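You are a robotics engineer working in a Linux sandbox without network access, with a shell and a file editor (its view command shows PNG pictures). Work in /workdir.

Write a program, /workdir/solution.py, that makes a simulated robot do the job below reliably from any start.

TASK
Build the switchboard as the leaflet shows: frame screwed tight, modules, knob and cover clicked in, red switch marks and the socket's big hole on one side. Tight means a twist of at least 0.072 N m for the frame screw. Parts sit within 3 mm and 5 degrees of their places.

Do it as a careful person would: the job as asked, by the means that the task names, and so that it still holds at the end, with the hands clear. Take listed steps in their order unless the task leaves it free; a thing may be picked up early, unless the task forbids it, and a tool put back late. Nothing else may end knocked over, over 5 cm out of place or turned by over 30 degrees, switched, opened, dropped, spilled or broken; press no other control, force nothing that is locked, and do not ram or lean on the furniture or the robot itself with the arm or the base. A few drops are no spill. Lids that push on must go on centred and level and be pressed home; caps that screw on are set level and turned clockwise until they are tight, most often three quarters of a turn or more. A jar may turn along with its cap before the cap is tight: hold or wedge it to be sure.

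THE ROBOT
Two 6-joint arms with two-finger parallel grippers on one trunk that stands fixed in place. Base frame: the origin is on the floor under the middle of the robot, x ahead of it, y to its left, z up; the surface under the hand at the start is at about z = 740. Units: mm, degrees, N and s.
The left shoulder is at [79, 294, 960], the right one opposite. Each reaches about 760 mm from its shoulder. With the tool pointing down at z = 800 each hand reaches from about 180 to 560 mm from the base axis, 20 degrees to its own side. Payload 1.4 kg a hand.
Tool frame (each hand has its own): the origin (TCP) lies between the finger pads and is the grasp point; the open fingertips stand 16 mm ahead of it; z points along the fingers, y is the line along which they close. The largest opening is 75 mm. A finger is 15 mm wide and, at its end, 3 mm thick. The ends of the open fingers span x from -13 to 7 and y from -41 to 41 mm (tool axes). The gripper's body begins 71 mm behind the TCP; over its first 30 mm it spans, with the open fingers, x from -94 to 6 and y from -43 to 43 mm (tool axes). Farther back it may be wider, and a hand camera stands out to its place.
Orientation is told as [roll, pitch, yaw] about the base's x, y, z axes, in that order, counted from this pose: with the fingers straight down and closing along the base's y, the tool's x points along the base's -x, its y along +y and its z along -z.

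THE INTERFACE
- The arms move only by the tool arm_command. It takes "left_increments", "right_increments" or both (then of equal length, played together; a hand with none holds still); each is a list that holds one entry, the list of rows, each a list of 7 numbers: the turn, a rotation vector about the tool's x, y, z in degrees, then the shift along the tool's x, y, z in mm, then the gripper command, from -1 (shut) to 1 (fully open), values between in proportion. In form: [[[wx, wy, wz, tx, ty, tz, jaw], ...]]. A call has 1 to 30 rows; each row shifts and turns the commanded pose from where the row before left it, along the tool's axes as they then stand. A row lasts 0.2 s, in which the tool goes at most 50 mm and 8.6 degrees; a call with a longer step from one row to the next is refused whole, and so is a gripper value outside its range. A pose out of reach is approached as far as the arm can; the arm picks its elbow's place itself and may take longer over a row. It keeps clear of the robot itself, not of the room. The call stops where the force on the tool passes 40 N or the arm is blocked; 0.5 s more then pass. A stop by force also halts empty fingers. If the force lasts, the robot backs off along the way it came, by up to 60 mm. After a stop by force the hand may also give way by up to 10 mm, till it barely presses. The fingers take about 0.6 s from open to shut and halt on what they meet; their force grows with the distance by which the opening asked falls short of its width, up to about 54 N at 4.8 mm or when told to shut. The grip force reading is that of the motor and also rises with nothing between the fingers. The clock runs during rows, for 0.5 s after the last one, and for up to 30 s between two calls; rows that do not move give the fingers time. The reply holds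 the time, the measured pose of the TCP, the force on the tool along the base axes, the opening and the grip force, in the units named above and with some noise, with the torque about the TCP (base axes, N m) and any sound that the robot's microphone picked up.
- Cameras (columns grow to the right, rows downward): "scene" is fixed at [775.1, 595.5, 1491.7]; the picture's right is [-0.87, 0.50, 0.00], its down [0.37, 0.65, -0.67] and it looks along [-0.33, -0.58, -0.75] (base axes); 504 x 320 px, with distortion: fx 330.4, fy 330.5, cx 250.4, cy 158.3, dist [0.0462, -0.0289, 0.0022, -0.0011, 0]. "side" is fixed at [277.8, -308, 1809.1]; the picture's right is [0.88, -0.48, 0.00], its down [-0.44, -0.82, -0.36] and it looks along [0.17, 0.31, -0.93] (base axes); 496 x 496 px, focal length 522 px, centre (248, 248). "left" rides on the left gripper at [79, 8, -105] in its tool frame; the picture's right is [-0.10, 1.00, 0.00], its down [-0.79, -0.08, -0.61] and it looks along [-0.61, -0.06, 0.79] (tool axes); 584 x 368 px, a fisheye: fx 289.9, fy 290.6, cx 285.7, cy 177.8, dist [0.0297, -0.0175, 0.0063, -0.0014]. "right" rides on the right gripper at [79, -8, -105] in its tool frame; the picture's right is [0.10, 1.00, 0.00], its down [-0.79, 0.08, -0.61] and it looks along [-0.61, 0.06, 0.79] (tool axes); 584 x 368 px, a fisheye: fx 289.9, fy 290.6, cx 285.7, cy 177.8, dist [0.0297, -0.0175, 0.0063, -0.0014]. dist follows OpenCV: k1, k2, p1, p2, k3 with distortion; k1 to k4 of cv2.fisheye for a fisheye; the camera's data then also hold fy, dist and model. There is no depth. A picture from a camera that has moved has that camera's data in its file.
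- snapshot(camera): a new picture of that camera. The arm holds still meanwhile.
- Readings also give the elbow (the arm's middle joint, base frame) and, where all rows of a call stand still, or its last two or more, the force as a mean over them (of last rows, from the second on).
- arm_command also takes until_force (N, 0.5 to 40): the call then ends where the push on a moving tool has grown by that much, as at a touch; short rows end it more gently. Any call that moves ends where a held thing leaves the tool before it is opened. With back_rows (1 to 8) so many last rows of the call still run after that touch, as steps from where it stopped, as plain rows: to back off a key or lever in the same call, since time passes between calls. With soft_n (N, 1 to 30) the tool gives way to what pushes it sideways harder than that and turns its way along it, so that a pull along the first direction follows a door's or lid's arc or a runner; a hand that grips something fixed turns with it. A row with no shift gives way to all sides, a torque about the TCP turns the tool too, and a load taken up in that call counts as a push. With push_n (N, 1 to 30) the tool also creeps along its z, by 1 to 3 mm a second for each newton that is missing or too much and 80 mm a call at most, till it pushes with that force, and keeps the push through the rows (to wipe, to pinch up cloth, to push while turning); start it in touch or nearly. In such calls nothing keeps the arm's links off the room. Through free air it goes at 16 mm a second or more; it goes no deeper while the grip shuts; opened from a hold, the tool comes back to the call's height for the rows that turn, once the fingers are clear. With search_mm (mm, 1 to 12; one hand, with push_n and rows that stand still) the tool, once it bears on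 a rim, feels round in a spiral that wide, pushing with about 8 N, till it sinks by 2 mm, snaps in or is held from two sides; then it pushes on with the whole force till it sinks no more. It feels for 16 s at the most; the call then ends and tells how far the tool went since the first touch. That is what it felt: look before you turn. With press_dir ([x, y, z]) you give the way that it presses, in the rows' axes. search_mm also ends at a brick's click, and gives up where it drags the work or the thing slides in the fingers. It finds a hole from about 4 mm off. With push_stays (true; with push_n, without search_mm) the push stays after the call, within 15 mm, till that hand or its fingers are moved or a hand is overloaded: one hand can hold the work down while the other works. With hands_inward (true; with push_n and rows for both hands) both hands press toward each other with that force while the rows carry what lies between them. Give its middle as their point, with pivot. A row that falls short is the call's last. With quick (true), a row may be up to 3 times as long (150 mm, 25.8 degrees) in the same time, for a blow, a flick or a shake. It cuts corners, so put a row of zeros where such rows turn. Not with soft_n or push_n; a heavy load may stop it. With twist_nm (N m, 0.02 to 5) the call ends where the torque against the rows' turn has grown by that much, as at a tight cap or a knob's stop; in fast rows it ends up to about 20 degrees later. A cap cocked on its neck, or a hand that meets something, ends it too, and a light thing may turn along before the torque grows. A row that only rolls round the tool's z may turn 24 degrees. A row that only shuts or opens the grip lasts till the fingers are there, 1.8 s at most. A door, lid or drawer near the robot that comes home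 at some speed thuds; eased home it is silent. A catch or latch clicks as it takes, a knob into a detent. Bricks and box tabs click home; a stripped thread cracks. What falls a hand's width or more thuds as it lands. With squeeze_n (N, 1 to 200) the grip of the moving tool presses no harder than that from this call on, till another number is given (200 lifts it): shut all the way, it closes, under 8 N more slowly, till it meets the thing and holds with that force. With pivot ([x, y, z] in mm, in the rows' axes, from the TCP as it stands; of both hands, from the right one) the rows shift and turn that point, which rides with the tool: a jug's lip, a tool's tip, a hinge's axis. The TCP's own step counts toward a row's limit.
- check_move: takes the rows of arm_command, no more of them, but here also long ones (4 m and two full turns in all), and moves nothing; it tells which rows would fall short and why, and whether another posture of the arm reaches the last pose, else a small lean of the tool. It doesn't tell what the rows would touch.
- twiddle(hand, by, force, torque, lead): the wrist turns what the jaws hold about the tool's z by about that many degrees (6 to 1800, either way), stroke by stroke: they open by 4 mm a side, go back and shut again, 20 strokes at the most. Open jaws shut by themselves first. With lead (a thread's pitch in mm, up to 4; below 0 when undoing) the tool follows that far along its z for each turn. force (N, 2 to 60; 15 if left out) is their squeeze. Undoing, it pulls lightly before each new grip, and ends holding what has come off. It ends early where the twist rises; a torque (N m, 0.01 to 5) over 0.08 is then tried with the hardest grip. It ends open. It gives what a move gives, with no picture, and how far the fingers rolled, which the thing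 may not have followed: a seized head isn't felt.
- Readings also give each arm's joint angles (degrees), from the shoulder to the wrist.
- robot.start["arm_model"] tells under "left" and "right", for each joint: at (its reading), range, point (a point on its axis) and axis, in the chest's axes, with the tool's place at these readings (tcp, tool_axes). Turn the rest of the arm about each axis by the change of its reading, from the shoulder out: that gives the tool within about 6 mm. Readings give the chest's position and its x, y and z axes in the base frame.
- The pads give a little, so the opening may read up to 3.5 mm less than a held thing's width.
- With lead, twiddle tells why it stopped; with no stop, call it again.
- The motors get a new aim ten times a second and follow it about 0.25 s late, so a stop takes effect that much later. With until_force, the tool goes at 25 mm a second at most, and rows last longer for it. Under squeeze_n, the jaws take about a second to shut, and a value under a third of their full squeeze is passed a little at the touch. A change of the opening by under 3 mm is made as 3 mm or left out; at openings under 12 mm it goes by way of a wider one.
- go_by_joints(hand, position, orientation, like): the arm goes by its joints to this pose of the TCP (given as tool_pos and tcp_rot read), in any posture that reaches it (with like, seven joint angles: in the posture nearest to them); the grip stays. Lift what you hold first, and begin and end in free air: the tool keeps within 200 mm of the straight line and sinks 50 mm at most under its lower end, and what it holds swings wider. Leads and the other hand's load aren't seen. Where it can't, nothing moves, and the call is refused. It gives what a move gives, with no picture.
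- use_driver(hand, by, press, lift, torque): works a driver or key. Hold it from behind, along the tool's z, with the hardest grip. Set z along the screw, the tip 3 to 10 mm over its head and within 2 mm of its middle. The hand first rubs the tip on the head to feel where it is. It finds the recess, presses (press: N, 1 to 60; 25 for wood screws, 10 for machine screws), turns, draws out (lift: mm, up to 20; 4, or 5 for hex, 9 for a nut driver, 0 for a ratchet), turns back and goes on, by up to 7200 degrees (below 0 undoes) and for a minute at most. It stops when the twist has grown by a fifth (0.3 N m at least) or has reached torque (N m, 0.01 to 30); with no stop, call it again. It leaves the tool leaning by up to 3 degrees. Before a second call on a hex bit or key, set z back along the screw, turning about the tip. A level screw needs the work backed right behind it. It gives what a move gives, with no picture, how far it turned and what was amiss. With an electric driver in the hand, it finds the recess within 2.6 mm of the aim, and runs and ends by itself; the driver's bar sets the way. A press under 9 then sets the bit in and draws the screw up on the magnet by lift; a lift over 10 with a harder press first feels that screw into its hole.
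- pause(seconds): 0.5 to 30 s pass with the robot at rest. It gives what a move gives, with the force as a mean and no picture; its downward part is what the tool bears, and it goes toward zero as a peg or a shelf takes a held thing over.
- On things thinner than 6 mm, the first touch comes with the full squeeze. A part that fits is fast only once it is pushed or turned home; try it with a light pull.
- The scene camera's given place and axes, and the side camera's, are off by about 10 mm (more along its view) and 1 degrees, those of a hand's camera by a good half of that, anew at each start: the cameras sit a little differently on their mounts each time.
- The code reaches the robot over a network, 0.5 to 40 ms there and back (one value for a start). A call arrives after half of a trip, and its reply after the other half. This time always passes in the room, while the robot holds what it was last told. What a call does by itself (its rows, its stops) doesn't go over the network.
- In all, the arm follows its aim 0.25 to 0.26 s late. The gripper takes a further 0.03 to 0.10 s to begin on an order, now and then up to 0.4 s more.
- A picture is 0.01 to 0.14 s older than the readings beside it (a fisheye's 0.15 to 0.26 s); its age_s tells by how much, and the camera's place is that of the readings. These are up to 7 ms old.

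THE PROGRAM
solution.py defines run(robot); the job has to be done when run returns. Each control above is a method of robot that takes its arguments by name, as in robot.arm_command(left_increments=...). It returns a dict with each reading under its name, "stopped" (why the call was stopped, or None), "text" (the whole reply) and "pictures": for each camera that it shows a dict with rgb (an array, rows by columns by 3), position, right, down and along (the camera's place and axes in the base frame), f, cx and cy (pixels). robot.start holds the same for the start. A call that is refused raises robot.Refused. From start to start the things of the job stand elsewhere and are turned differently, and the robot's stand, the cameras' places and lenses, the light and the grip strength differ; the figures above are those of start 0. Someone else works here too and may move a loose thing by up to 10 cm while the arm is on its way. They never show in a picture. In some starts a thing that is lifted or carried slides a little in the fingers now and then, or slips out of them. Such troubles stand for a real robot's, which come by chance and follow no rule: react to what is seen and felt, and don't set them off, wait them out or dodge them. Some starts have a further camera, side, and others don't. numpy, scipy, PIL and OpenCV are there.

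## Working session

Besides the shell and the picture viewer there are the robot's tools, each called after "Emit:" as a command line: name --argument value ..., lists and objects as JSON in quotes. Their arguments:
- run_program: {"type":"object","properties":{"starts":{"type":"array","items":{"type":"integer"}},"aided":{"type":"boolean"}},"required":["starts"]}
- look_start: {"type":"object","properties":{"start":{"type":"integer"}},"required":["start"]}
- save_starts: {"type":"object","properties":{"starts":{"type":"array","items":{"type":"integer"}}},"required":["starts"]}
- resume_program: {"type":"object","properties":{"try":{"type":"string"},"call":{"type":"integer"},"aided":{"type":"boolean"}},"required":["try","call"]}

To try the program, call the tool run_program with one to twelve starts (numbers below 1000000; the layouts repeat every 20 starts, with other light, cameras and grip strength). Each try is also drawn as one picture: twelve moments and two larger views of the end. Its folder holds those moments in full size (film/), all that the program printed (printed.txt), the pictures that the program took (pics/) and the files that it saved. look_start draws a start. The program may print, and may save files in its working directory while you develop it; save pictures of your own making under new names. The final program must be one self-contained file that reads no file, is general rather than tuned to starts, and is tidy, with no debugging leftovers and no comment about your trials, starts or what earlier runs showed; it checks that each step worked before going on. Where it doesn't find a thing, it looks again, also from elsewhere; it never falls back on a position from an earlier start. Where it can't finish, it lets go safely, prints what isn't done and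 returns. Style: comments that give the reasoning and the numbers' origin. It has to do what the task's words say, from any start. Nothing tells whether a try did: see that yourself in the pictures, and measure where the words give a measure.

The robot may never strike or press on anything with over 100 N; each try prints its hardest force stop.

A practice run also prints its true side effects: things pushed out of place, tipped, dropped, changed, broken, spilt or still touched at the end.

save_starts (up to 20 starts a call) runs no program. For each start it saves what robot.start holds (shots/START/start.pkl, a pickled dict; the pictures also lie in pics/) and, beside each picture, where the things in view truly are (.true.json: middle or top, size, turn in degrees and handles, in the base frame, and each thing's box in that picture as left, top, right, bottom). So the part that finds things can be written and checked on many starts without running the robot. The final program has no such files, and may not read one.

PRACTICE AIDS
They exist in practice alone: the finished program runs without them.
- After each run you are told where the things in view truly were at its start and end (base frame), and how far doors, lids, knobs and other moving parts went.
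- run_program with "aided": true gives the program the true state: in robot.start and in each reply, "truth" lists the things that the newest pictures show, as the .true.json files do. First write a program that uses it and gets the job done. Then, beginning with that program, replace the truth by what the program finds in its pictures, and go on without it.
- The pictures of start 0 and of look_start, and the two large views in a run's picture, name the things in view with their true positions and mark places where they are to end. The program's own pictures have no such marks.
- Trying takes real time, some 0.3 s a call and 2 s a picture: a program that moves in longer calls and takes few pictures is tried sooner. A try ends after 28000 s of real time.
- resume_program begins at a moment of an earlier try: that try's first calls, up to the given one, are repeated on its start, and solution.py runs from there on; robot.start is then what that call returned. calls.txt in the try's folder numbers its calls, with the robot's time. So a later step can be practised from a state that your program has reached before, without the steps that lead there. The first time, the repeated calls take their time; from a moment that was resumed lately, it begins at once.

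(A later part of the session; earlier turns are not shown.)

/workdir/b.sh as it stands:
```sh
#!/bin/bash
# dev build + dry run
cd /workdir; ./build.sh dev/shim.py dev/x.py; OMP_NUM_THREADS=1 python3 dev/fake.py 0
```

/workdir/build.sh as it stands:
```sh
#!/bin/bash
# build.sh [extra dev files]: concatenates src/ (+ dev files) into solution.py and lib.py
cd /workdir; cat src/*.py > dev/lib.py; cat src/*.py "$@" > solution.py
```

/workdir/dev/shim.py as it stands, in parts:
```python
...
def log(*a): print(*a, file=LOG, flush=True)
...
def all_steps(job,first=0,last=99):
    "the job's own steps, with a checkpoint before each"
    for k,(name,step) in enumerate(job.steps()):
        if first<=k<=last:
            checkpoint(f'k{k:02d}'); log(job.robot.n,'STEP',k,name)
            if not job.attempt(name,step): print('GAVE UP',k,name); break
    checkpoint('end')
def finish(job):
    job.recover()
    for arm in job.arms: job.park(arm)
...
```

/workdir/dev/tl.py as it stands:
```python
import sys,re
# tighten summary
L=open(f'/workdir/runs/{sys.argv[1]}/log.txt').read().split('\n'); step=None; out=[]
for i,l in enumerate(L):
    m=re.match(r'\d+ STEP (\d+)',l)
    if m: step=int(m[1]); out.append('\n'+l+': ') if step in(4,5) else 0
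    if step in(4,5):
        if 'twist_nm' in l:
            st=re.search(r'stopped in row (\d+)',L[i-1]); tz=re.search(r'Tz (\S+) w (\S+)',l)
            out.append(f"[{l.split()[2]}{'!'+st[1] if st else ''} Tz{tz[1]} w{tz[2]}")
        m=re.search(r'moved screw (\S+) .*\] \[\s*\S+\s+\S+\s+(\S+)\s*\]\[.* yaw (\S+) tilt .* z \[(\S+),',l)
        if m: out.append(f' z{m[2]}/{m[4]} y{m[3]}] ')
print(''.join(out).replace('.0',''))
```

```bash
cd /workdir && cat > dev/x.py <<'EOF'

RESUME=None
def steps(job):
    all_steps(job); finish(job)
EOF
./b.sh | tail -3
cat > dev/sm.sh <<'EOF'
#!/bin/bash
# sm.sh RUN... : step times, troubles, sounds
for r in "$@"; do d=/workdir/runs/$r; echo "== $r"; grep CHECKPOINT $d/log.txt | awk '{if(NR>1) printf "%s:%d ", p, $5-t; p=substr($2,2); t=$5}'; echo
grep -E "PRINT" $d/log.txt | cut -c1-150; grep TEXT $d/log.txt | grep -vE "heard: snap$|torque grew" | cut -c1-160 | head -8
grep -E "moved screw" $d/log.txt | grep "z \[774" | sed -E 's/.*true \[([^]]*)\] yaw ([-0-9.]+).*/\1 \2/' | awk '{a[($2+0>0)]=$4} END{print "  screw yaws L/R:", a[1], a[0]}'
awk '/^[0-9]/{n=$1} /held/{s=$0; sub(/.*dgrip \[/,"",s); sub(/\].*/,"",s); split(s,v," "); m=0; for(i=1;i<=6;i++) if(v[i]*v[i]>m) m=v[i]*v[i]; if(m>4||$3<0.45) printf "  %s %s q%s [%s]\n", n,$2,$3,s}' $d/log.txt | tr -s ' ' | head -8
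done
EOF
chmod +x dev/sm.sh; dev/sm.sh 034_start19
```

```text
press right [ 12. -12.  89.] 15 [ 29.  48.  72.  52.  77. -60.]
1082 real 22 s
fake ok
== 034_start19
00:34 01:67 02:156 03:39 04:302 05:296 06:67 07:78 08:67 09:69 10:76 11:72 12:69 13:65 14:76 15:61 16:121 
1267 PRINT real 3361 s
  screw yaws L/R: -101.0 -101.0
 115 screw q0.43 [0. 0. 0. 0. 0. 0.]
 157 screw q0.75 [ 1.2 0.6 0.6 1. -4.4 0.1]
 204 screw q0.58 [ 0.1 0.2 -0.5 0.2 -2.1 0. ]
```

Emit:
run_program --starts '[40,41,43,44]' --aided true

```text
start 40: the program ran to its end; ended at 1630 s after 1239 calls; force stops 0; side effects: none; picture: runs/036_start40/film.png
truly, at the start (base frame, mm): module frame middle [575.0, -75.0, 763.0], turned -90.0 degrees; fuse module middle [460.0, 145.0, 765.0], turned -90.0 degrees; indicator module middle [460.0, 265.0, 765.0], turned -90.0 degrees; switch module middle [550.0, 145.0, 765.0], turned -90.0 degrees; switch module middle [550.0, 205.0, 765.0], turned -90.0 degrees; switch module middle [550.0, 265.0, 765.0], turned -90.0 degrees; switch module middle [640.0, 205.0, 765.0], turned -90.0 degrees; bell module middle [460.0, 205.0, 765.0], turned -90.0 degrees; dimmer module middle [460.0, -310.0, 768.0], turned -90.0 degrees; socket module middle [460.0, -395.0, 763.0], turned -90.0 degrees; dimmer knob middle [545.0, -310.0, 756.0], turned -90.0 degrees; cover plate middle [680.0, -75.0, 763.0], turned -90.0 degrees; yellow t-shirt middle [549.0, 492.0, 772.0], its own corners (two of the hem, then the upper outer ends) [[545.0, 571.0, 741.0], [553.0, 499.0, 741.0], [451.0, 443.0, 741.0], [626.0, 547.0, 741.0]], the middle of its top edge [526.0, 408.0, 745.0], 20% lying open; cross screwdriver middle [620.0, -410.0, 763.0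], turned -180.0 degrees
truly, at the end (base frame, mm): module frame middle [471.0, -73.0, 787.0], turned -90.0 degrees; frame screw middle [471.0, -222.0, 785.0], turned -97.0 degrees; fuse module middle [471.0, 52.0, 789.0], turned -90.0 degrees; indicator module middle [471.0, 27.0, 789.0], turned -90.0 degrees; switch module middle [471.0, 2.0, 789.0], turned -91.0 degrees; switch module middle [471.0, -23.0, 790.0], turned -90.0 degrees; switch module middle [471.0, -73.0, 790.0], turned -90.0 degrees; switch module middle [471.0, -48.0, 789.0], turned -90.0 degrees; bell module middle [471.0, -98.0, 790.0], turned -90.0 degrees; dimmer module middle [471.0, -136.0, 793.0], turned -90.0 degrees; socket module middle [470.0, -186.0, 788.0], turned -90.0 degrees; dimmer knob middle [471.0, -136.0, 811.0], turned -73.0 degrees; cover plate middle [471.0, -73.0, 798.0], turned -90.0 degrees; yellow t-shirt middle [549.0, 492.0, 772.0], its own corners (two of the hem, then the upper outer ends) [[545.0, 571.0, 741.0], [553.0, 499.0, 741.0], [451.0, 443.0, 741.0], [626.0, 547.0, 741.0]], the middle of its top edge [526.0, 408.0, 745.0], 20% lying open; switchboard case middle [471.0, -74.0, 768.0], turned -90.0 degrees; cross screwdriver middle [620.0, -410.0, 763.0], turned -180.0 degrees
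1239 real 2660 s

start 41: the program ran to its end; ended at 1787 s after 1345 calls; force stops 0; side effects: none; picture: runs/036_start41/film.png
truly, at the start (base frame, mm): module frame middle [575.0, -75.0, 763.0], turned -90.0 degrees; fuse module middle [460.0, 145.0, 765.0], turned -90.0 degrees; indicator module middle [460.0, 265.0, 765.0], turned -90.0 degrees; switch module middle [550.0, 145.0, 765.0], turned -90.0 degrees; switch module middle [550.0, 205.0, 765.0], turned -90.0 degrees; switch module middle [550.0, 265.0, 765.0], turned -90.0 degrees; switch module middle [640.0, 205.0, 765.0], turned -90.0 degrees; bell module middle [460.0, 205.0, 765.0], turned -90.0 degrees; dimmer module middle [460.0, -310.0, 768.0], turned -90.0 degrees; socket module middle [460.0, -395.0, 763.0], turned -90.0 degrees; dimmer knob middle [545.0, -310.0, 756.0], turned -90.0 degrees; cover plate middle [680.0, -75.0, 763.0], turned -90.0 degrees; switchboard case middle [470.0, -75.0, 768.0], turned -90.0 degrees; switchboard board middle [570.0, -75.0, 749.0], turned -90.0 degrees; yellow t-shirt middle [549.0, 492.0, 772.0], its own corners (two of the hem, then the upper outer ends) [[545.0, 571.0, 741.0], [553.0, 499.0, 741.0], [451.0, 443.0, 741.0], [626.0, 547.0, 741.0]], the middle of its top edge [526.0, 408.0, 745.0], 20% lying open
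truly, at the end (base frame, mm): module frame middle [471.0, -75.0, 787.0], turned -90.0 degrees; frame screw middle [471.0, -223.0, 785.0], turned -153.0 degrees; fuse module middle [472.0, 50.0, 789.0], turned -90.0 degrees; indicator module middle [472.0, 25.0, 789.0], turned -90.0 degrees; switch module middle [472.0, 0.0, 790.0], turned -90.0 degrees; switch module middle [472.0, -25.0, 789.0], turned -90.0 degrees; switch module middle [472.0, -75.0, 789.0], turned -90.0 degrees; switch module middle [472.0, -50.0, 789.0], turned -90.0 degrees; bell module middle [472.0, -100.0, 789.0], turned -90.0 degrees; dimmer module middle [471.0, -137.0, 793.0], turned -90.0 degrees; socket module middle [471.0, -187.0, 788.0], turned -90.0 degrees; dimmer knob middle [471.0, -137.0, 811.0], turned -90.0 degrees; cover plate middle [471.0, -75.0, 798.0], turned -90.0 degrees; yellow t-shirt middle [549.0, 492.0, 772.0], its own corners (two of the hem, then the upper outer ends) [[545.0, 571.0, 741.0], [553.0, 499.0, 741.0], [451.0, 443.0, 741.0], [626.0, 547.0, 741.0]], the middle of its top edge [526.0, 408.0, 745.0], 20% lying open; switchboard case middle [471.0, -75.0, 768.0], turned -90.0 degrees; cross screwdriver middle [620.0, -410.0, 763.0], turned -180.0 degrees
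1345 real 2846 s

start 43: the program ran to its end; ended at 1743 s after 1290 calls; force stops 0; side effects: none; picture: runs/036_start43/film.png
truly, at the start (base frame, mm): module frame middle [575.0, -75.0, 763.0], turned -90.0 degrees; frame screw middle [625.0, -305.0, 759.0], turned -90.0 degrees; frame screw middle [625.0, -345.0, 759.0], turned -90.0 degrees; fuse module middle [460.0, 145.0, 765.0], turned -90.0 degrees; indicator module middle [460.0, 265.0, 765.0], turned -90.0 degrees; switch module middle [550.0, 145.0, 765.0], turned -90.0 degrees; switch module middle [550.0, 205.0, 765.0], turned -90.0 degrees; switch module middle [550.0, 265.0, 765.0], turned -90.0 degrees; switch module middle [640.0, 205.0, 765.0], turned -90.0 degrees; bell module middle [460.0, 205.0, 765.0], turned -90.0 degrees; dimmer module middle [460.0, -310.0, 768.0], turned -90.0 degrees; socket module middle [460.0, -395.0, 763.0], turned -90.0 degrees; dimmer knob middle [545.0, -310.0, 756.0], turned -90.0 degrees; cover plate middle [680.0, -75.0, 763.0], turned -90.0 degrees; yellow t-shirt middle [549.0, 492.0, 772.0], its own corners (two of the hem, then the upper outer ends) [[545.0, 571.0, 741.0], [553.0, 499.0, 741.0], [451.0, 443.0, 741.0], [626.0, 547.0, 741.0]], the middle of its top edge [526.0, 408.0, 745.0], 20% lying open; cross screwdriver middle [620.0, -410.0, 763.0], turned -180.0 degrees
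truly, at the end (base frame, mm): module frame middle [471.0, -74.0, 787.0], turned -90.0 degrees; frame screw middle [470.0, -222.0, 785.0], turned 86.0 degrees; fuse module middle [472.0, 51.0, 789.0], turned -90.0 degrees; indicator module middle [472.0, 26.0, 789.0], turned -90.0 degrees; switch module middle [471.0, 1.0, 789.0], turned -90.0 degrees; switch module middle [472.0, -24.0, 789.0], turned -90.0 degrees; switch module middle [472.0, -74.0, 790.0], turned -90.0 degrees; switch module middle [472.0, -49.0, 790.0], turned -90.0 degrees; bell module middle [472.0, -99.0, 789.0], turned -90.0 degrees; dimmer module middle [471.0, -136.0, 793.0], turned -90.0 degrees; socket module middle [471.0, -186.0, 788.0], turned -90.0 degrees; dimmer knob middle [471.0, -136.0, 811.0], turned -90.0 degrees; cover plate middle [471.0, -74.0, 798.0], turned -90.0 degrees; yellow t-shirt middle [549.0, 492.0, 772.0], its own corners (two of the hem, then the upper outer ends) [[545.0, 571.0, 741.0], [553.0, 499.0, 741.0], [451.0, 443.0, 741.0], [626.0, 547.0, 741.0]], the middle of its top edge [526.0, 408.0, 745.0], 20% lying open; switchboard case middle [471.0, -74.0, 768.0], turned -90.0 degrees; cross screwdriver middle [620.0, -410.0, 763.0], turned 180.0 degrees
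1290 real 2977 s

start 44: the program ran to its end; ended at 1662 s after 1227 calls; force stops 0; side effects: none; picture: runs/036_start44/film.png
truly, at the start (base frame, mm): module frame middle [575.0, -75.0, 763.0], turned -90.0 degrees; fuse module middle [460.0, 145.0, 765.0], turned -90.0 degrees; indicator module middle [460.0, 265.0, 765.0], turned -90.0 degrees; switch module middle [550.0, 145.0, 765.0], turned -90.0 degrees; switch module middle [550.0, 205.0, 765.0], turned -90.0 degrees; switch module middle [550.0, 265.0, 765.0], turned -90.0 degrees; switch module middle [640.0, 205.0, 765.0], turned -90.0 degrees; bell module middle [460.0, 205.0, 765.0], turned -90.0 degrees; dimmer module middle [460.0, -310.0, 768.0], turned -90.0 degrees; socket module middle [460.0, -395.0, 763.0], turned -90.0 degrees; dimmer knob middle [545.0, -310.0, 756.0], turned -90.0 degrees; cover plate middle [680.0, -75.0, 763.0], turned -90.0 degrees; switchboard case middle [470.0, -75.0, 768.0], turned -90.0 degrees; switchboard board middle [570.0, -75.0, 749.0], turned -90.0 degrees; yellow t-shirt middle [549.0, 492.0, 772.0], its own corners (two of the hem, then the upper outer ends) [[545.0, 571.0, 741.0], [553.0, 499.0, 741.0], [451.0, 443.0, 741.0], [626.0, 547.0, 741.0]], the middle of its top edge [526.0, 408.0, 745.0], 20% lying open
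truly, at the end (base frame, mm): module frame middle [471.0, -74.0, 787.0], turned -90.0 degrees; frame screw middle [471.0, -222.0, 785.0], turned -110.0 degrees; fuse module middle [470.0, 51.0, 789.0], turned -90.0 degrees; indicator module middle [471.0, 26.0, 789.0], turned -90.0 degrees; switch module middle [471.0, 1.0, 790.0], turned -90.0 degrees; switch module middle [471.0, -24.0, 790.0], turned -90.0 degrees; switch module middle [471.0, -74.0, 789.0], turned -90.0 degrees; switch module middle [471.0, -49.0, 789.0], turned -90.0 degrees; bell module middle [471.0, -99.0, 789.0], turned -90.0 degrees; dimmer module middle [471.0, -136.0, 793.0], turned -90.0 degrees; socket module middle [471.0, -186.0, 788.0], turned -90.0 degrees; dimmer knob middle [471.0, -136.0, 811.0], turned -84.0 degrees; cover plate middle [471.0, -74.0, 798.0], turned -90.0 degrees; yellow t-shirt middle [549.0, 492.0, 772.0], its own corners (two of the hem, then the upper outer ends) [[545.0, 571.0, 741.0], [553.0, 499.0, 741.0], [451.0, 443.0, 741.0], [626.0, 547.0, 741.0]], the middle of its top edge [526.0, 408.0, 745.0], 20% lying open; switchboard case middle [471.0, -74.0, 768.0], turned -90.0 degrees; cross screwdriver middle [620.0, -409.0, 763.0], turned -180.0 degrees
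1227 real 2690 s
```

```bash
cd /workdir; dev/sm.sh 036_start40 036_start41 036_start43 036_start44; python3 dev/tl.py 036_start43; python3 dev/tl.py 036_start41 | tail -1
```

```text
== 036_start40
00:34 01:68 02:98 03:53 04:324 05:315 06:61 07:61 08:72 09:67 10:67 11:66 12:70 13:72 14:58 15:62 16:65 
1239 PRINT real 2660 s
  screw yaws L/R: -105.0 -97.0
 1127 knob q0.61 [ 0.9 0.1 0.1 0.1 -8.7 0. ]
== 036_start41
00:32 01:68 02:40 03:84 04:317 05:387 06:79 07:64 08:81 09:67 10:70 11:98 12:70 13:102 14:91 15:61 16:60 
1345 PRINT real 2846 s
  screw yaws L/R: -121.0 -153.0
 146 screw q0.45 [ 0.4 0.3 -0.3 0.4 -2.6 0. ]
 1242 knob q0.43 [ 0. 0. 0. 0. -0. -0.]
== 036_start43
00:35 01:69 02:55 03:116 04:326 05:363 06:63 07:66 08:65 09:69 10:71 11:69 12:70 13:68 14:63 15:80 16:76 
1290 PRINT real 2977 s
  screw yaws L/R: -107.0 86.0
 1098 socket q0.75 [ 1. -0.1 -4.3 -0.3 -3. 0.2]
== 036_start44
00:33 01:70 02:71 03:85 04:324 05:322 06:65 07:65 08:87 09:68 10:70 11:69 12:70 13:69 14:60 15:57 16:60 
1227 PRINT real 2690 s
  screw yaws L/R: -103.0 -110.0
 88 screw q0.46 [-1. -0.3 -0.3 -0.5 4.2 -0.1]
 171 screw q0.67 [ 0.9 -0.1 0.3 -0.1 -3.2 -0. ]
 1131 knob q0.41 [ 0. 0. 0. -0. 0. -0.]
 1134 knob q0.52 [ -0.1 -0. -12.3 -0.1 -3.1 -0. ]

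214 STEP 4 tightening the left screw: [28 Tz07 w7.6[28 Tz0.12 w7.6[28 Tz0.14 w7.6[28 Tz08 w7.6[28 Tz07 w7.6[28 Tz0.11 w7.6[28 Tz0.11 w7.6[28 Tz09 w7.6[28 Tz09 w7.6 z774.1/775 y-172] [28 Tz08 w7.6 z773./774 y-22] [28!13 Tz-08 w7.6 z773./774 y-108] [25!4 Tz-08 w7.6[12!4 Tz-09 w7.6
370 STEP 5 tightening the right screw:  z779./778 y-125]  z779./778 y-125]  z779./778 y-125] [28 Tz05 w7.6 z778./779 y105] [28 Tz0.13 w7.6 z777.4/778 y-105] [28 Tz0.1 w7.6 z777.5/778 y46] [28 Tz07 w7.6 z777.3/777 y-164] [28 Tz08 w7.6 z776.9/777 y-13] [28 Tz0.1 w7.6 z776.2/776 y138] [28 Tz0.1 w7.6 z775.3/776 y-72] [28!11 Tz-07 w7.6 z775.3/776 y-139] [25 Tz05 w7.6 z774.9/776 y153] [28 Tz09 w7.6 z774.4/775 y-56] [28 Tz08 w7.6 z774.1/775 y97] [28 Tz09 w7.6 z773./774 y-110] [28!21 Tz-05 w7.6 z773./774 y101] [25!4 Tz-0.1 w7.6 z772.8/774 y98] [12!10 Tz-07 w7.6 z772.4/774 y85]  z774.4/774 y-107]  z774.3/774 y85] 
353 STEP 5 tightening the right screw:  z778.6/779 y-137]  z778.5/779 y-137]  z778.4/779 y-137] [28 Tz07 w7.6 z774.1/774 y-121]  z777.7/778 y13] [28!21 Tz-0.12 w7.6 z774.1/774 y-121]  z777.4/778 y-130] [25 Tz06 w7.6 z777.1/778 y161] [28 Tz07 w7.6 z777./777 y-48] [28!15 Tz-0.14 w7.6 z777./777 y-146] [25 Tz0.1 w7.6 z776.6/777 y145] [28 Tz0.11 w7.6 z776.1/777 y-64] [28 Tz09 w8 z775.4/776 y88] [28 Tz04 w7.6 z775./776 y-120] [28 Tz0.1 w7.6 z774.6/775 y31] [28!20 Tz-09 w8 z774.3/775 y-99] [25 Tz0.13 w7.6 z773.6/775 y-167] [28!13 Tz-07 w7.6 z773.6/775 y117] [25 Tz07 w8 z773.3/774 y49] [28!20 Tz-04 w7.6 z774./774 y-121]  z773.1/774 y-82] [25!23 Tz-01 w7.6 z773.1/774 y-142] [12!9 Tz-01 w7.6 z772.8/774 y-153]  z774.3/774 y-153] 
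```

```bash
cd /workdir && ls && wc -l src/*.py
```

```text
b.sh
build.sh
dev
m.png
m1.png
m_side.png
old
peek.py
pics
runs
shots
solution.py
src
start0
   94 src/10_base.py
  214 src/20_shapes.py
  282 src/30_pictures.py
  270 src/40_arm.py
  362 src/50_scene.py
  354 src/60_handling.py
  346 src/70_job.py
 1922 total
```

```bash
cd /workdir && cat src/70_job.py
```

```text
# ----------------------------------------------------------------------------
# The leaflet's steps
# ----------------------------------------------------------------------------

# The modules in the leaflet's order, and the middles of their slots along the frame.
LAYOUT = [('fuse', 125), ('indicator', 100), ('switch', 75), ('switch', 50), ('switch', 25),
          ('switch', 0), ('bell', -25), ('dimmer', -62.5), ('socket', -112.5)]
CASE_RIM = 40.0
SCREW_DEPTH = 12.5  # a loose screw sinks this far into the frame, and then has 5 mm to go
STROKE = 210.0      # degrees; the wrist rolls 118 each way
STROKES = 16        # at a pitch of 0.8 mm, the 5 mm take eleven
TWIST = 0.09        # N m: a quarter more than tight
LAST_TWIST = 0.12   # a margin for the torque reading; the hardest grip slips at about 0.14
ATTEMPTS, PRESSES = 4, 3
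# The height of what the fingers press on, where it is not a module's cap.
PRESS_HEIGHTS = {'switch': 33.5, 'knob': 14.3, 'cover': COVER_TOP}

ASKEW = spread(0.6, 0.4, 3, 1, 3, 0.5)       # a module that is part way in its slot
SEATED = spread(0.5, 0.5, 0.5, 0.4, 0.4, 0.3)


class Job(Handling):
    waiting = None    # a part that has been set on its place, but has not snapped in yet
    snaps_before = 0  # how many had been heard when it was taken

    def steps(self):
        """What is to be done, in order.  A step that went wrong can be taken again."""
        screws = [('left', 1), ('right', -1)]
        steps = [('finding the parts', self.survey), ('seating the frame', self.seat_frame)]
        steps += [(f'setting the {name} screw', partial(self.set_screw, side))
                  for name, side in screws]
        steps += [(f'tightening the {name} screw', partial(self.tighten, side))
                  for name, side in screws]
        steps += [(f'fitting the {kind} in slot {number}', partial(self.fit_module, kind, y))
                  for number, (kind, y) in enumerate(LAYOUT, 1)]
        return steps + [('fitting the knob', self.fit_knob), ('fitting the cover', self.fit_cover)]

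    def attempt(self, name, step):
        for _ in range(ATTEMPTS):
            try:
                step()
                return True
            except (*TROUBLES, self.robot.Refused) as trouble:
                print(f'Trouble with {name}: {trouble}')
            self.recover()
        return False

    def recover(self):
        """Clear the hands; if that goes wrong too, it is tried again from where it got to."""
        for _ in range(ATTEMPTS):
            try:
                return self.clear_hands()
            except (*TROUBLES, self.robot.Refused) as trouble:
                print(f'Trouble with clearing the hands: {trouble}')
        for arm in self.arms:
            if arm.held is not None:
                self.release(arm)

    def on_frame(self, x, y, z):
        """A place on the frame, that far over its top."""
        return self.one('frame').pose @ pose((x, y, FRAME_HEIGHT + z))

    def mount(self, arm, where, covariance):
        """Let go of the held thing, which is expected there, and look at it from above."""
        thing = arm.held
        self.release(arm)
        thing.pose = where
        self.scene.put(thing, covariance)
        self.built.append(thing)
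        self.withdraw(arm)

    # -- the frame and its screws

    def seat_frame(self):
        frame, case = self.loose('frame'), self.one('case')
        flip = 180 * (abs(between(case.pose, frame.pose)[5]) > 90)

        def place(z):
            return case.pose @ upright(0, 0, z, flip)

        # The fingers go into the slots beside the middle one and close on its two ribs.
        arm, grip = self.choose(self.nearer_first(frame.pose), either_way(-3, 0, 0.5),
                                frame.pose, place(BOSS_TOP))
        self.pick(arm, frame, grip, 27.4)
        self.insert(arm, lambda: place(CASE_RIM))
        self.creep(arm, place(BOSS_TOP) @ inverse(frame.grip), (1, 0))
        self.mount(arm, place(BOSS_TOP), spread(1, 1, 2, 1, 2, 0.4))
        corners = apply(inverse(place(BOSS_TOP)) @ frame.pose, frame.shape.corners)
        if frame.quality < SEEN or np.abs(corners - frame.shape.corners).max() > 3:
            self.built.remove(frame)
            raise Trouble('the frame does not lie flat in the case')

    def hole(self, side):
        """The mouth of a screw hole, turned as the base frame is."""
        mouth = self.on_frame(0, side * HOLE_Y, 0)
        return mouth @ upright(0, 0, 0, -yaw_of(mouth))

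    def set_screw(self, side):
        # The screws are too small to be searched for, but they stand in a block.
        if len(self.scene.of_kind('screw')) == sum(part.kind == 'screw' for part in self.built):
            block = self.loose('block').pose
            for y in 20, -20:
                self.scene.put(Thing('screw', upright(*apply(block, (0, y, 0)))),
                               spread(1, 1, 0.5, 1, 1, 0.1))
        screw = self.loose('screw')
        arm, grip = self.choose(self.nearer_first(screw.pose),
                                [grasp(-1.5, 0, 14.5, lean) for lean in LEANS],
                                screw.pose, self.hole(side))
        self.pick(arm, screw, grip, 9)
        self.insert(arm, lambda: self.hole(side), 6)
        # Under the frame comes the hole in the case; feeling for it draws the frame in line.
        self.sink(arm, self.hole(side), SCREW_DEPTH - 2)
        self.mount(arm, raised(self.hole(side), -SCREW_DEPTH), spread(0.5, 0.5, 2, 1, 1, 0.1))

    def tighten(self, side):
        """Turn the screw by its head.  The screwdriver is too long for the arms to stand it on
        the far screw, and the fingers give twice the twist that is needed."""
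        screw = min(self.scene.of_kind('screw'), key=lambda s: distance(s.pose, self.hole(side)))
        arm = self.nearer_first(screw.pose)[0]
        away = self.hole(side)[:3, 3] - arm.chain.points[0]
        middle = np.degrees(np.arctan2(away[1], away[0]))
        first, last = middle + STROKE / 2, middle - STROKE / 2

        def tool(yaw, z):
            return raised(self.hole(side) @ upright(0, 0, 0, yaw) @ grip, z)

        def arc(start, end, z, pace=7.8):
            return [tool(yaw, z) for yaw in np.linspace(start, end, int(abs(end - start) / pace) + 2)]

        grips = [grasp(-1.5, 0, 0, lean) for lean in LEANS]
        grip = next((grip for grip in grips if all(
            arm.has_room(raised(self.hole(side) @ upright(0, 0, 0, yaw) @ grip, 25), 8)
            for yaw in np.linspace(first, last, 9))), grips[-1])

        def tip_height():
            return apply(inverse(self.hole(side)) @ arm.pose, FINGER_TIP)[2]

        def stroke(degrees, pace, twist):
            """Take the head, turn it, let go and roll back.  Returns whether the twist rose."""
            for _ in range(3):
                # The seated head is 4 mm high: the pads ride up off it unless kept on the frame.
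                self.creep(arm, tool(first, 0), (2, 0.7))
                arm.sweep([tool(first, 0)] * 2, push=3)
                levels.append(tip_height())
                arm.grip(0, squeeze_n=200)
                reply = arm.sweep(arc(first, first - degrees, 0, pace), push=3, twist_nm=twist)
                held = arm.width > 6
                arm.ease()
                arm.grip(22)
                now = between(tool(middle, 0), arm.pose)[3:] @ tool(middle, 0)[2, :3] + middle
                arm.sweep(arc(now, first, 3))
                arm.rest()
                self.scene.loosen([screw], spread(0.1, 0.1, 0.7, 0.1, 0.1, 0.1))
                self.look_again(arm)
                if held:
                    return 'torque' in (reply['stopped'] or '')
            raise Trouble('the fingers do not get hold of the head')

        # Looks from three sides tell how the tool swerves as the wrist rolls.
        arm.open_to(22)
        self.close_in(arm, lambda: tool(last, 0), (25,))
        for start, end in (last, middle), (middle, first):
            arm.sweep(arc(start, end, 25))
            arm.rest()
            self.scene.look(arm)
        self.creep(arm, tool(first, 0), (12, 6))

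        # Friction in the wrist can feign a stop on twist, so a slow stroke must confirm it.
        # With no stop after all the strokes, the pads slip, and the screw has all they give.
        levels = []
        for _ in range(STROKES):
            if stroke(STROKE, 7.8, TWIST) and stroke(70, 3, TWIST):
                break
        stroke(30, 3, LAST_TWIST)

        # A cocked screw stops too.  The shut fingers feel whether the head is down.
        arm.rise(20)
        arm.grip(0)
        self.creep(arm, tool(first, 0), (14, 11, 9, 7, 5.5, 4))
        arm.sweep([tool(first, np.median(levels) + SCREW_TOP - SCREW_SHANK)] * 2, push=3)
        gap = tip_height() - np.median(levels) - (SCREW_TOP - SCREW_SHANK)
        arm.ease()
        screw.pose = raised(self.hole(side), max(gap, 0) - SCREW_SHANK)
        self.scene.put(screw, SEATED)
        self.withdraw(arm)
        if gap > 1.5:
            raise Trouble(f'the head stands {gap:.1f} mm over the frame')

    # -- the push fits

    def fit(self, put, seat, opening):
        """Set a part with put(), and press it with the fingers that far apart until it snaps
        in at seat(part).  An unsnapped part lies only a millimetre high, so the sound tells."""
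        if self.waiting is None:
            self.snaps_before = self.snaps
            put()
            self.waiting = self.built[-1]
        part = self.waiting
        for _ in range(PRESSES):
            if self.snaps > self.snaps_before:
                break
            self.check_place(part, seat)
            top = apply(inverse(seat(part)) @ part.pose, (0, 0, PRESS_HEIGHTS.get(part.kind, CAP_TOP)))
            arm = self.touch(lambda: seat(part) @ pose(top), opening)
            if norm((seat(part) - part.pose)[:2, 3]) > 2:  # the bevels catch it from 1.5 mm off
                self.drag(arm, (seat(part) - part.pose)[:3, 3])
            self.bear_down(arm)
            if self.snaps > self.snaps_before:
                part.pose = seat(part)
                self.scene.put(part, SEATED)
            else:
                self.scene.put(part, ASTRAY)
            self.withdraw(arm)
        # A part that sits low and level after more than any catch takes went in unheard.
        off = between(seat(part), part.pose)
        level = part.quality >= SEEN and norm(off[:3]) < 1.5 and norm(off[3:5]) < 2
        if self.snaps == self.snaps_before and not level:
            raise Trouble(f'the {part.kind} does not snap in')
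        self.waiting = None

    def check_place(self, part, seat):
        """A part that is not on its place is not pressed, but taken for loose again."""
        seen = part.quality >= SEEN + 0.15 or self.find_again(part)
        off = between(seat(part), part.pose)
        if not seen or norm(off[:2]) > 12 or norm(off[3:]) > 20:
            self.built.remove(part)
            self.waiting = None
            raise Trouble(f'the {part.kind} is not on its place')

    def slot(self, y, module):
        """Where a module's foot belongs.  Marks and big hole all face the frame's +x."""
        seat = self.on_frame(0, y, -CORE_HEIGHT)
        keyed = module.kind in ('switch', 'socket')
        return seat @ upright(0, 0, 0, 180 * (not keyed and abs(between(seat, module.pose)[5]) > 90))

    def find_latches(self, dimmer):
        """The dimmer is nearly square; the ends are told by the brass latches on its core."""
        arm = self.nearer_first(dimmer.pose)[0]
        self.stand_over(arm, *dimmer.pose[:3, 3] + [-25, 0, 85], WIDE_OPEN)
        picture = self.scene.look(arm)
        eye = apply(inverse(dimmer.pose), picture.pose[:3, 3])
        facing = 90 * round(np.degrees(np.arctan2(eye[1], eye[0])) / 90)
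        face = dimmer.pose @ upright(0, 0, 0, facing)
        places = [[(22.2, y, z) for z in (5, 6.5, 8)] for y in (0, -8, 8)]
        yellow = log_colour(sample(picture.rgb, picture.project(apply(face, places))))[..., 2]
        latch = yellow[0].max() - yellow[1:].mean() > 0.17  # about 0.4 with a latch, else 0.02
        if dimmer.quality >= SEEN and latch != (facing % 180 == 0):
            dimmer.pose = dimmer.pose @ upright(0, 0, 0, 90)
            self.scene.put(dimmer, STANDING)

    def set_module(self, kind, y):
        module = self.loose(kind)
        if kind == 'dimmer':
            self.find_latches(module)

        def rim():
            return raised(self.slot(y, module), CORE_HEIGHT)

        # The fingers hold the cap by its long sides, as the latches are on the ends.
        arm, grip = self.choose(self.nearer_first(module.pose), either_way(-2, 0, 22.5),
                                module.pose, rim())
        self.pick(arm, module, grip, 2 * module.shape.most[1])
        # At a depth of 6 mm the module comes to rest on its latches.
        self.insert(arm, rim, 4)
        self.mount(arm, raised(rim(), -6), ASKEW)

    def fit_module(self, kind, y):
        # Pressed at one point a module wedges like a drawer, so there is a finger near each end.
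        self.fit(partial(self.set_module, kind, y), partial(self.slot, y), 32)

    def knob_seat(self, knob):
        return upright(*apply(self.one('dimmer').pose, (0, 0, CAP_TOP + 1)), yaw_of(knob.pose))

    def set_knob(self):
        knob = self.loose('knob')

        def rim():
            return raised(self.knob_seat(knob), SHAPES['dimmer'].most[2] - CAP_TOP - 0.5)

        arm, grip = self.choose(self.nearer_first(knob.pose), either_way(-2, 0, 3.5),
                                knob.pose, rim())
        self.pick(arm, knob, grip, 28)
        self.insert(arm, rim)
        self.sink(arm, rim(), 5)
        self.mount(arm, raised(self.knob_seat(knob), 1.5), spread(0.5, 0.5, 1.5, 1, 1, 0.1))

    def fit_knob(self):
        self.fit(self.set_knob, self.knob_seat, 10)

    def cover_seat(self, cover):
        seat = self.on_frame(0, 0, 0)
        return seat @ upright(0, 0, 0, 180 * (abs(between(seat, cover.pose)[5]) > 90))

    def set_cover(self):
        cover = self.loose('cover')
        ends = np.array([(0, side * COVER_END, 0) for side in SIDES])

        def goal():
            return self.cover_seat(cover) @ inverse(cover.grip)

        def beside():
            """How far either end lies beside its place."""
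            return np.abs(apply(inverse(self.cover_seat(cover)) @ cover.pose, ends) - ends)[:, :2].max()

        # The cover is wider than the jaws, but light enough to be held by a strip at its end.
        grips = [upright(0, 0, 0, yaw) @ grasp(-12, side * COVER_END, 3.5, lean)
                 for lean in LEANS for yaw in (0, 180) for side in SIDES]
        arm, grip = self.choose(self.arms, grips, cover.pose, self.cover_seat(cover))
        self.pick(arm, cover, grip, 28.3, spread(0.4, 0.3, 0.4, 3, 3, 1))
        # The finger in the window must stay over the modules' caps.  From there the cover
        # drops, so it has to be within the millimetre that its window has to spare.
        drop = CAP_TOP - CORE_HEIGHT + 2.5 - apply(inverse(cover.grip), FINGER_TIP)[2]
        self.close_in(arm, goal, (40, 26, drop + 6))
        for _ in range(3):
            self.creep(arm, goal(), (drop + 3, drop + 1))
            for _ in range(TRIES):
                self.scene.carry_along(arm, arm.pose)
                if beside() < 0.6 or arm.lead > TOUCH:
                    break
                arm.nudge(raised(goal(), drop))
            arm.rest()
            self.scene.look(arm)
            if beside() < 0.8 or arm.lead > TOUCH:
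                break
        self.mount(arm, raised(cover.pose, 1 - between(self.cover_seat(cover), cover.pose)[2]),
                   spread(1, 1, 1, 0.4, 1, 0.4))

    def fit_cover(self):
        # The catches are at the middle: the open fingers stand on both long strips there.
        self.fit(self.set_cover, self.cover_seat, 60)


def run(robot):
    job = Job(robot)
    steps = job.steps()
    try:
        while steps and job.attempt(*steps[0]):
            steps.pop(0)
    finally:
        job.recover()
        for arm in job.arms:
            job.attempt(f'parking the {arm.name} arm', partial(job.park, arm))
        if steps:
            print('Not done: ' + '; '.join(name for name, _ in steps) + '.')
        else:
            print('The switchboard is built.')
```

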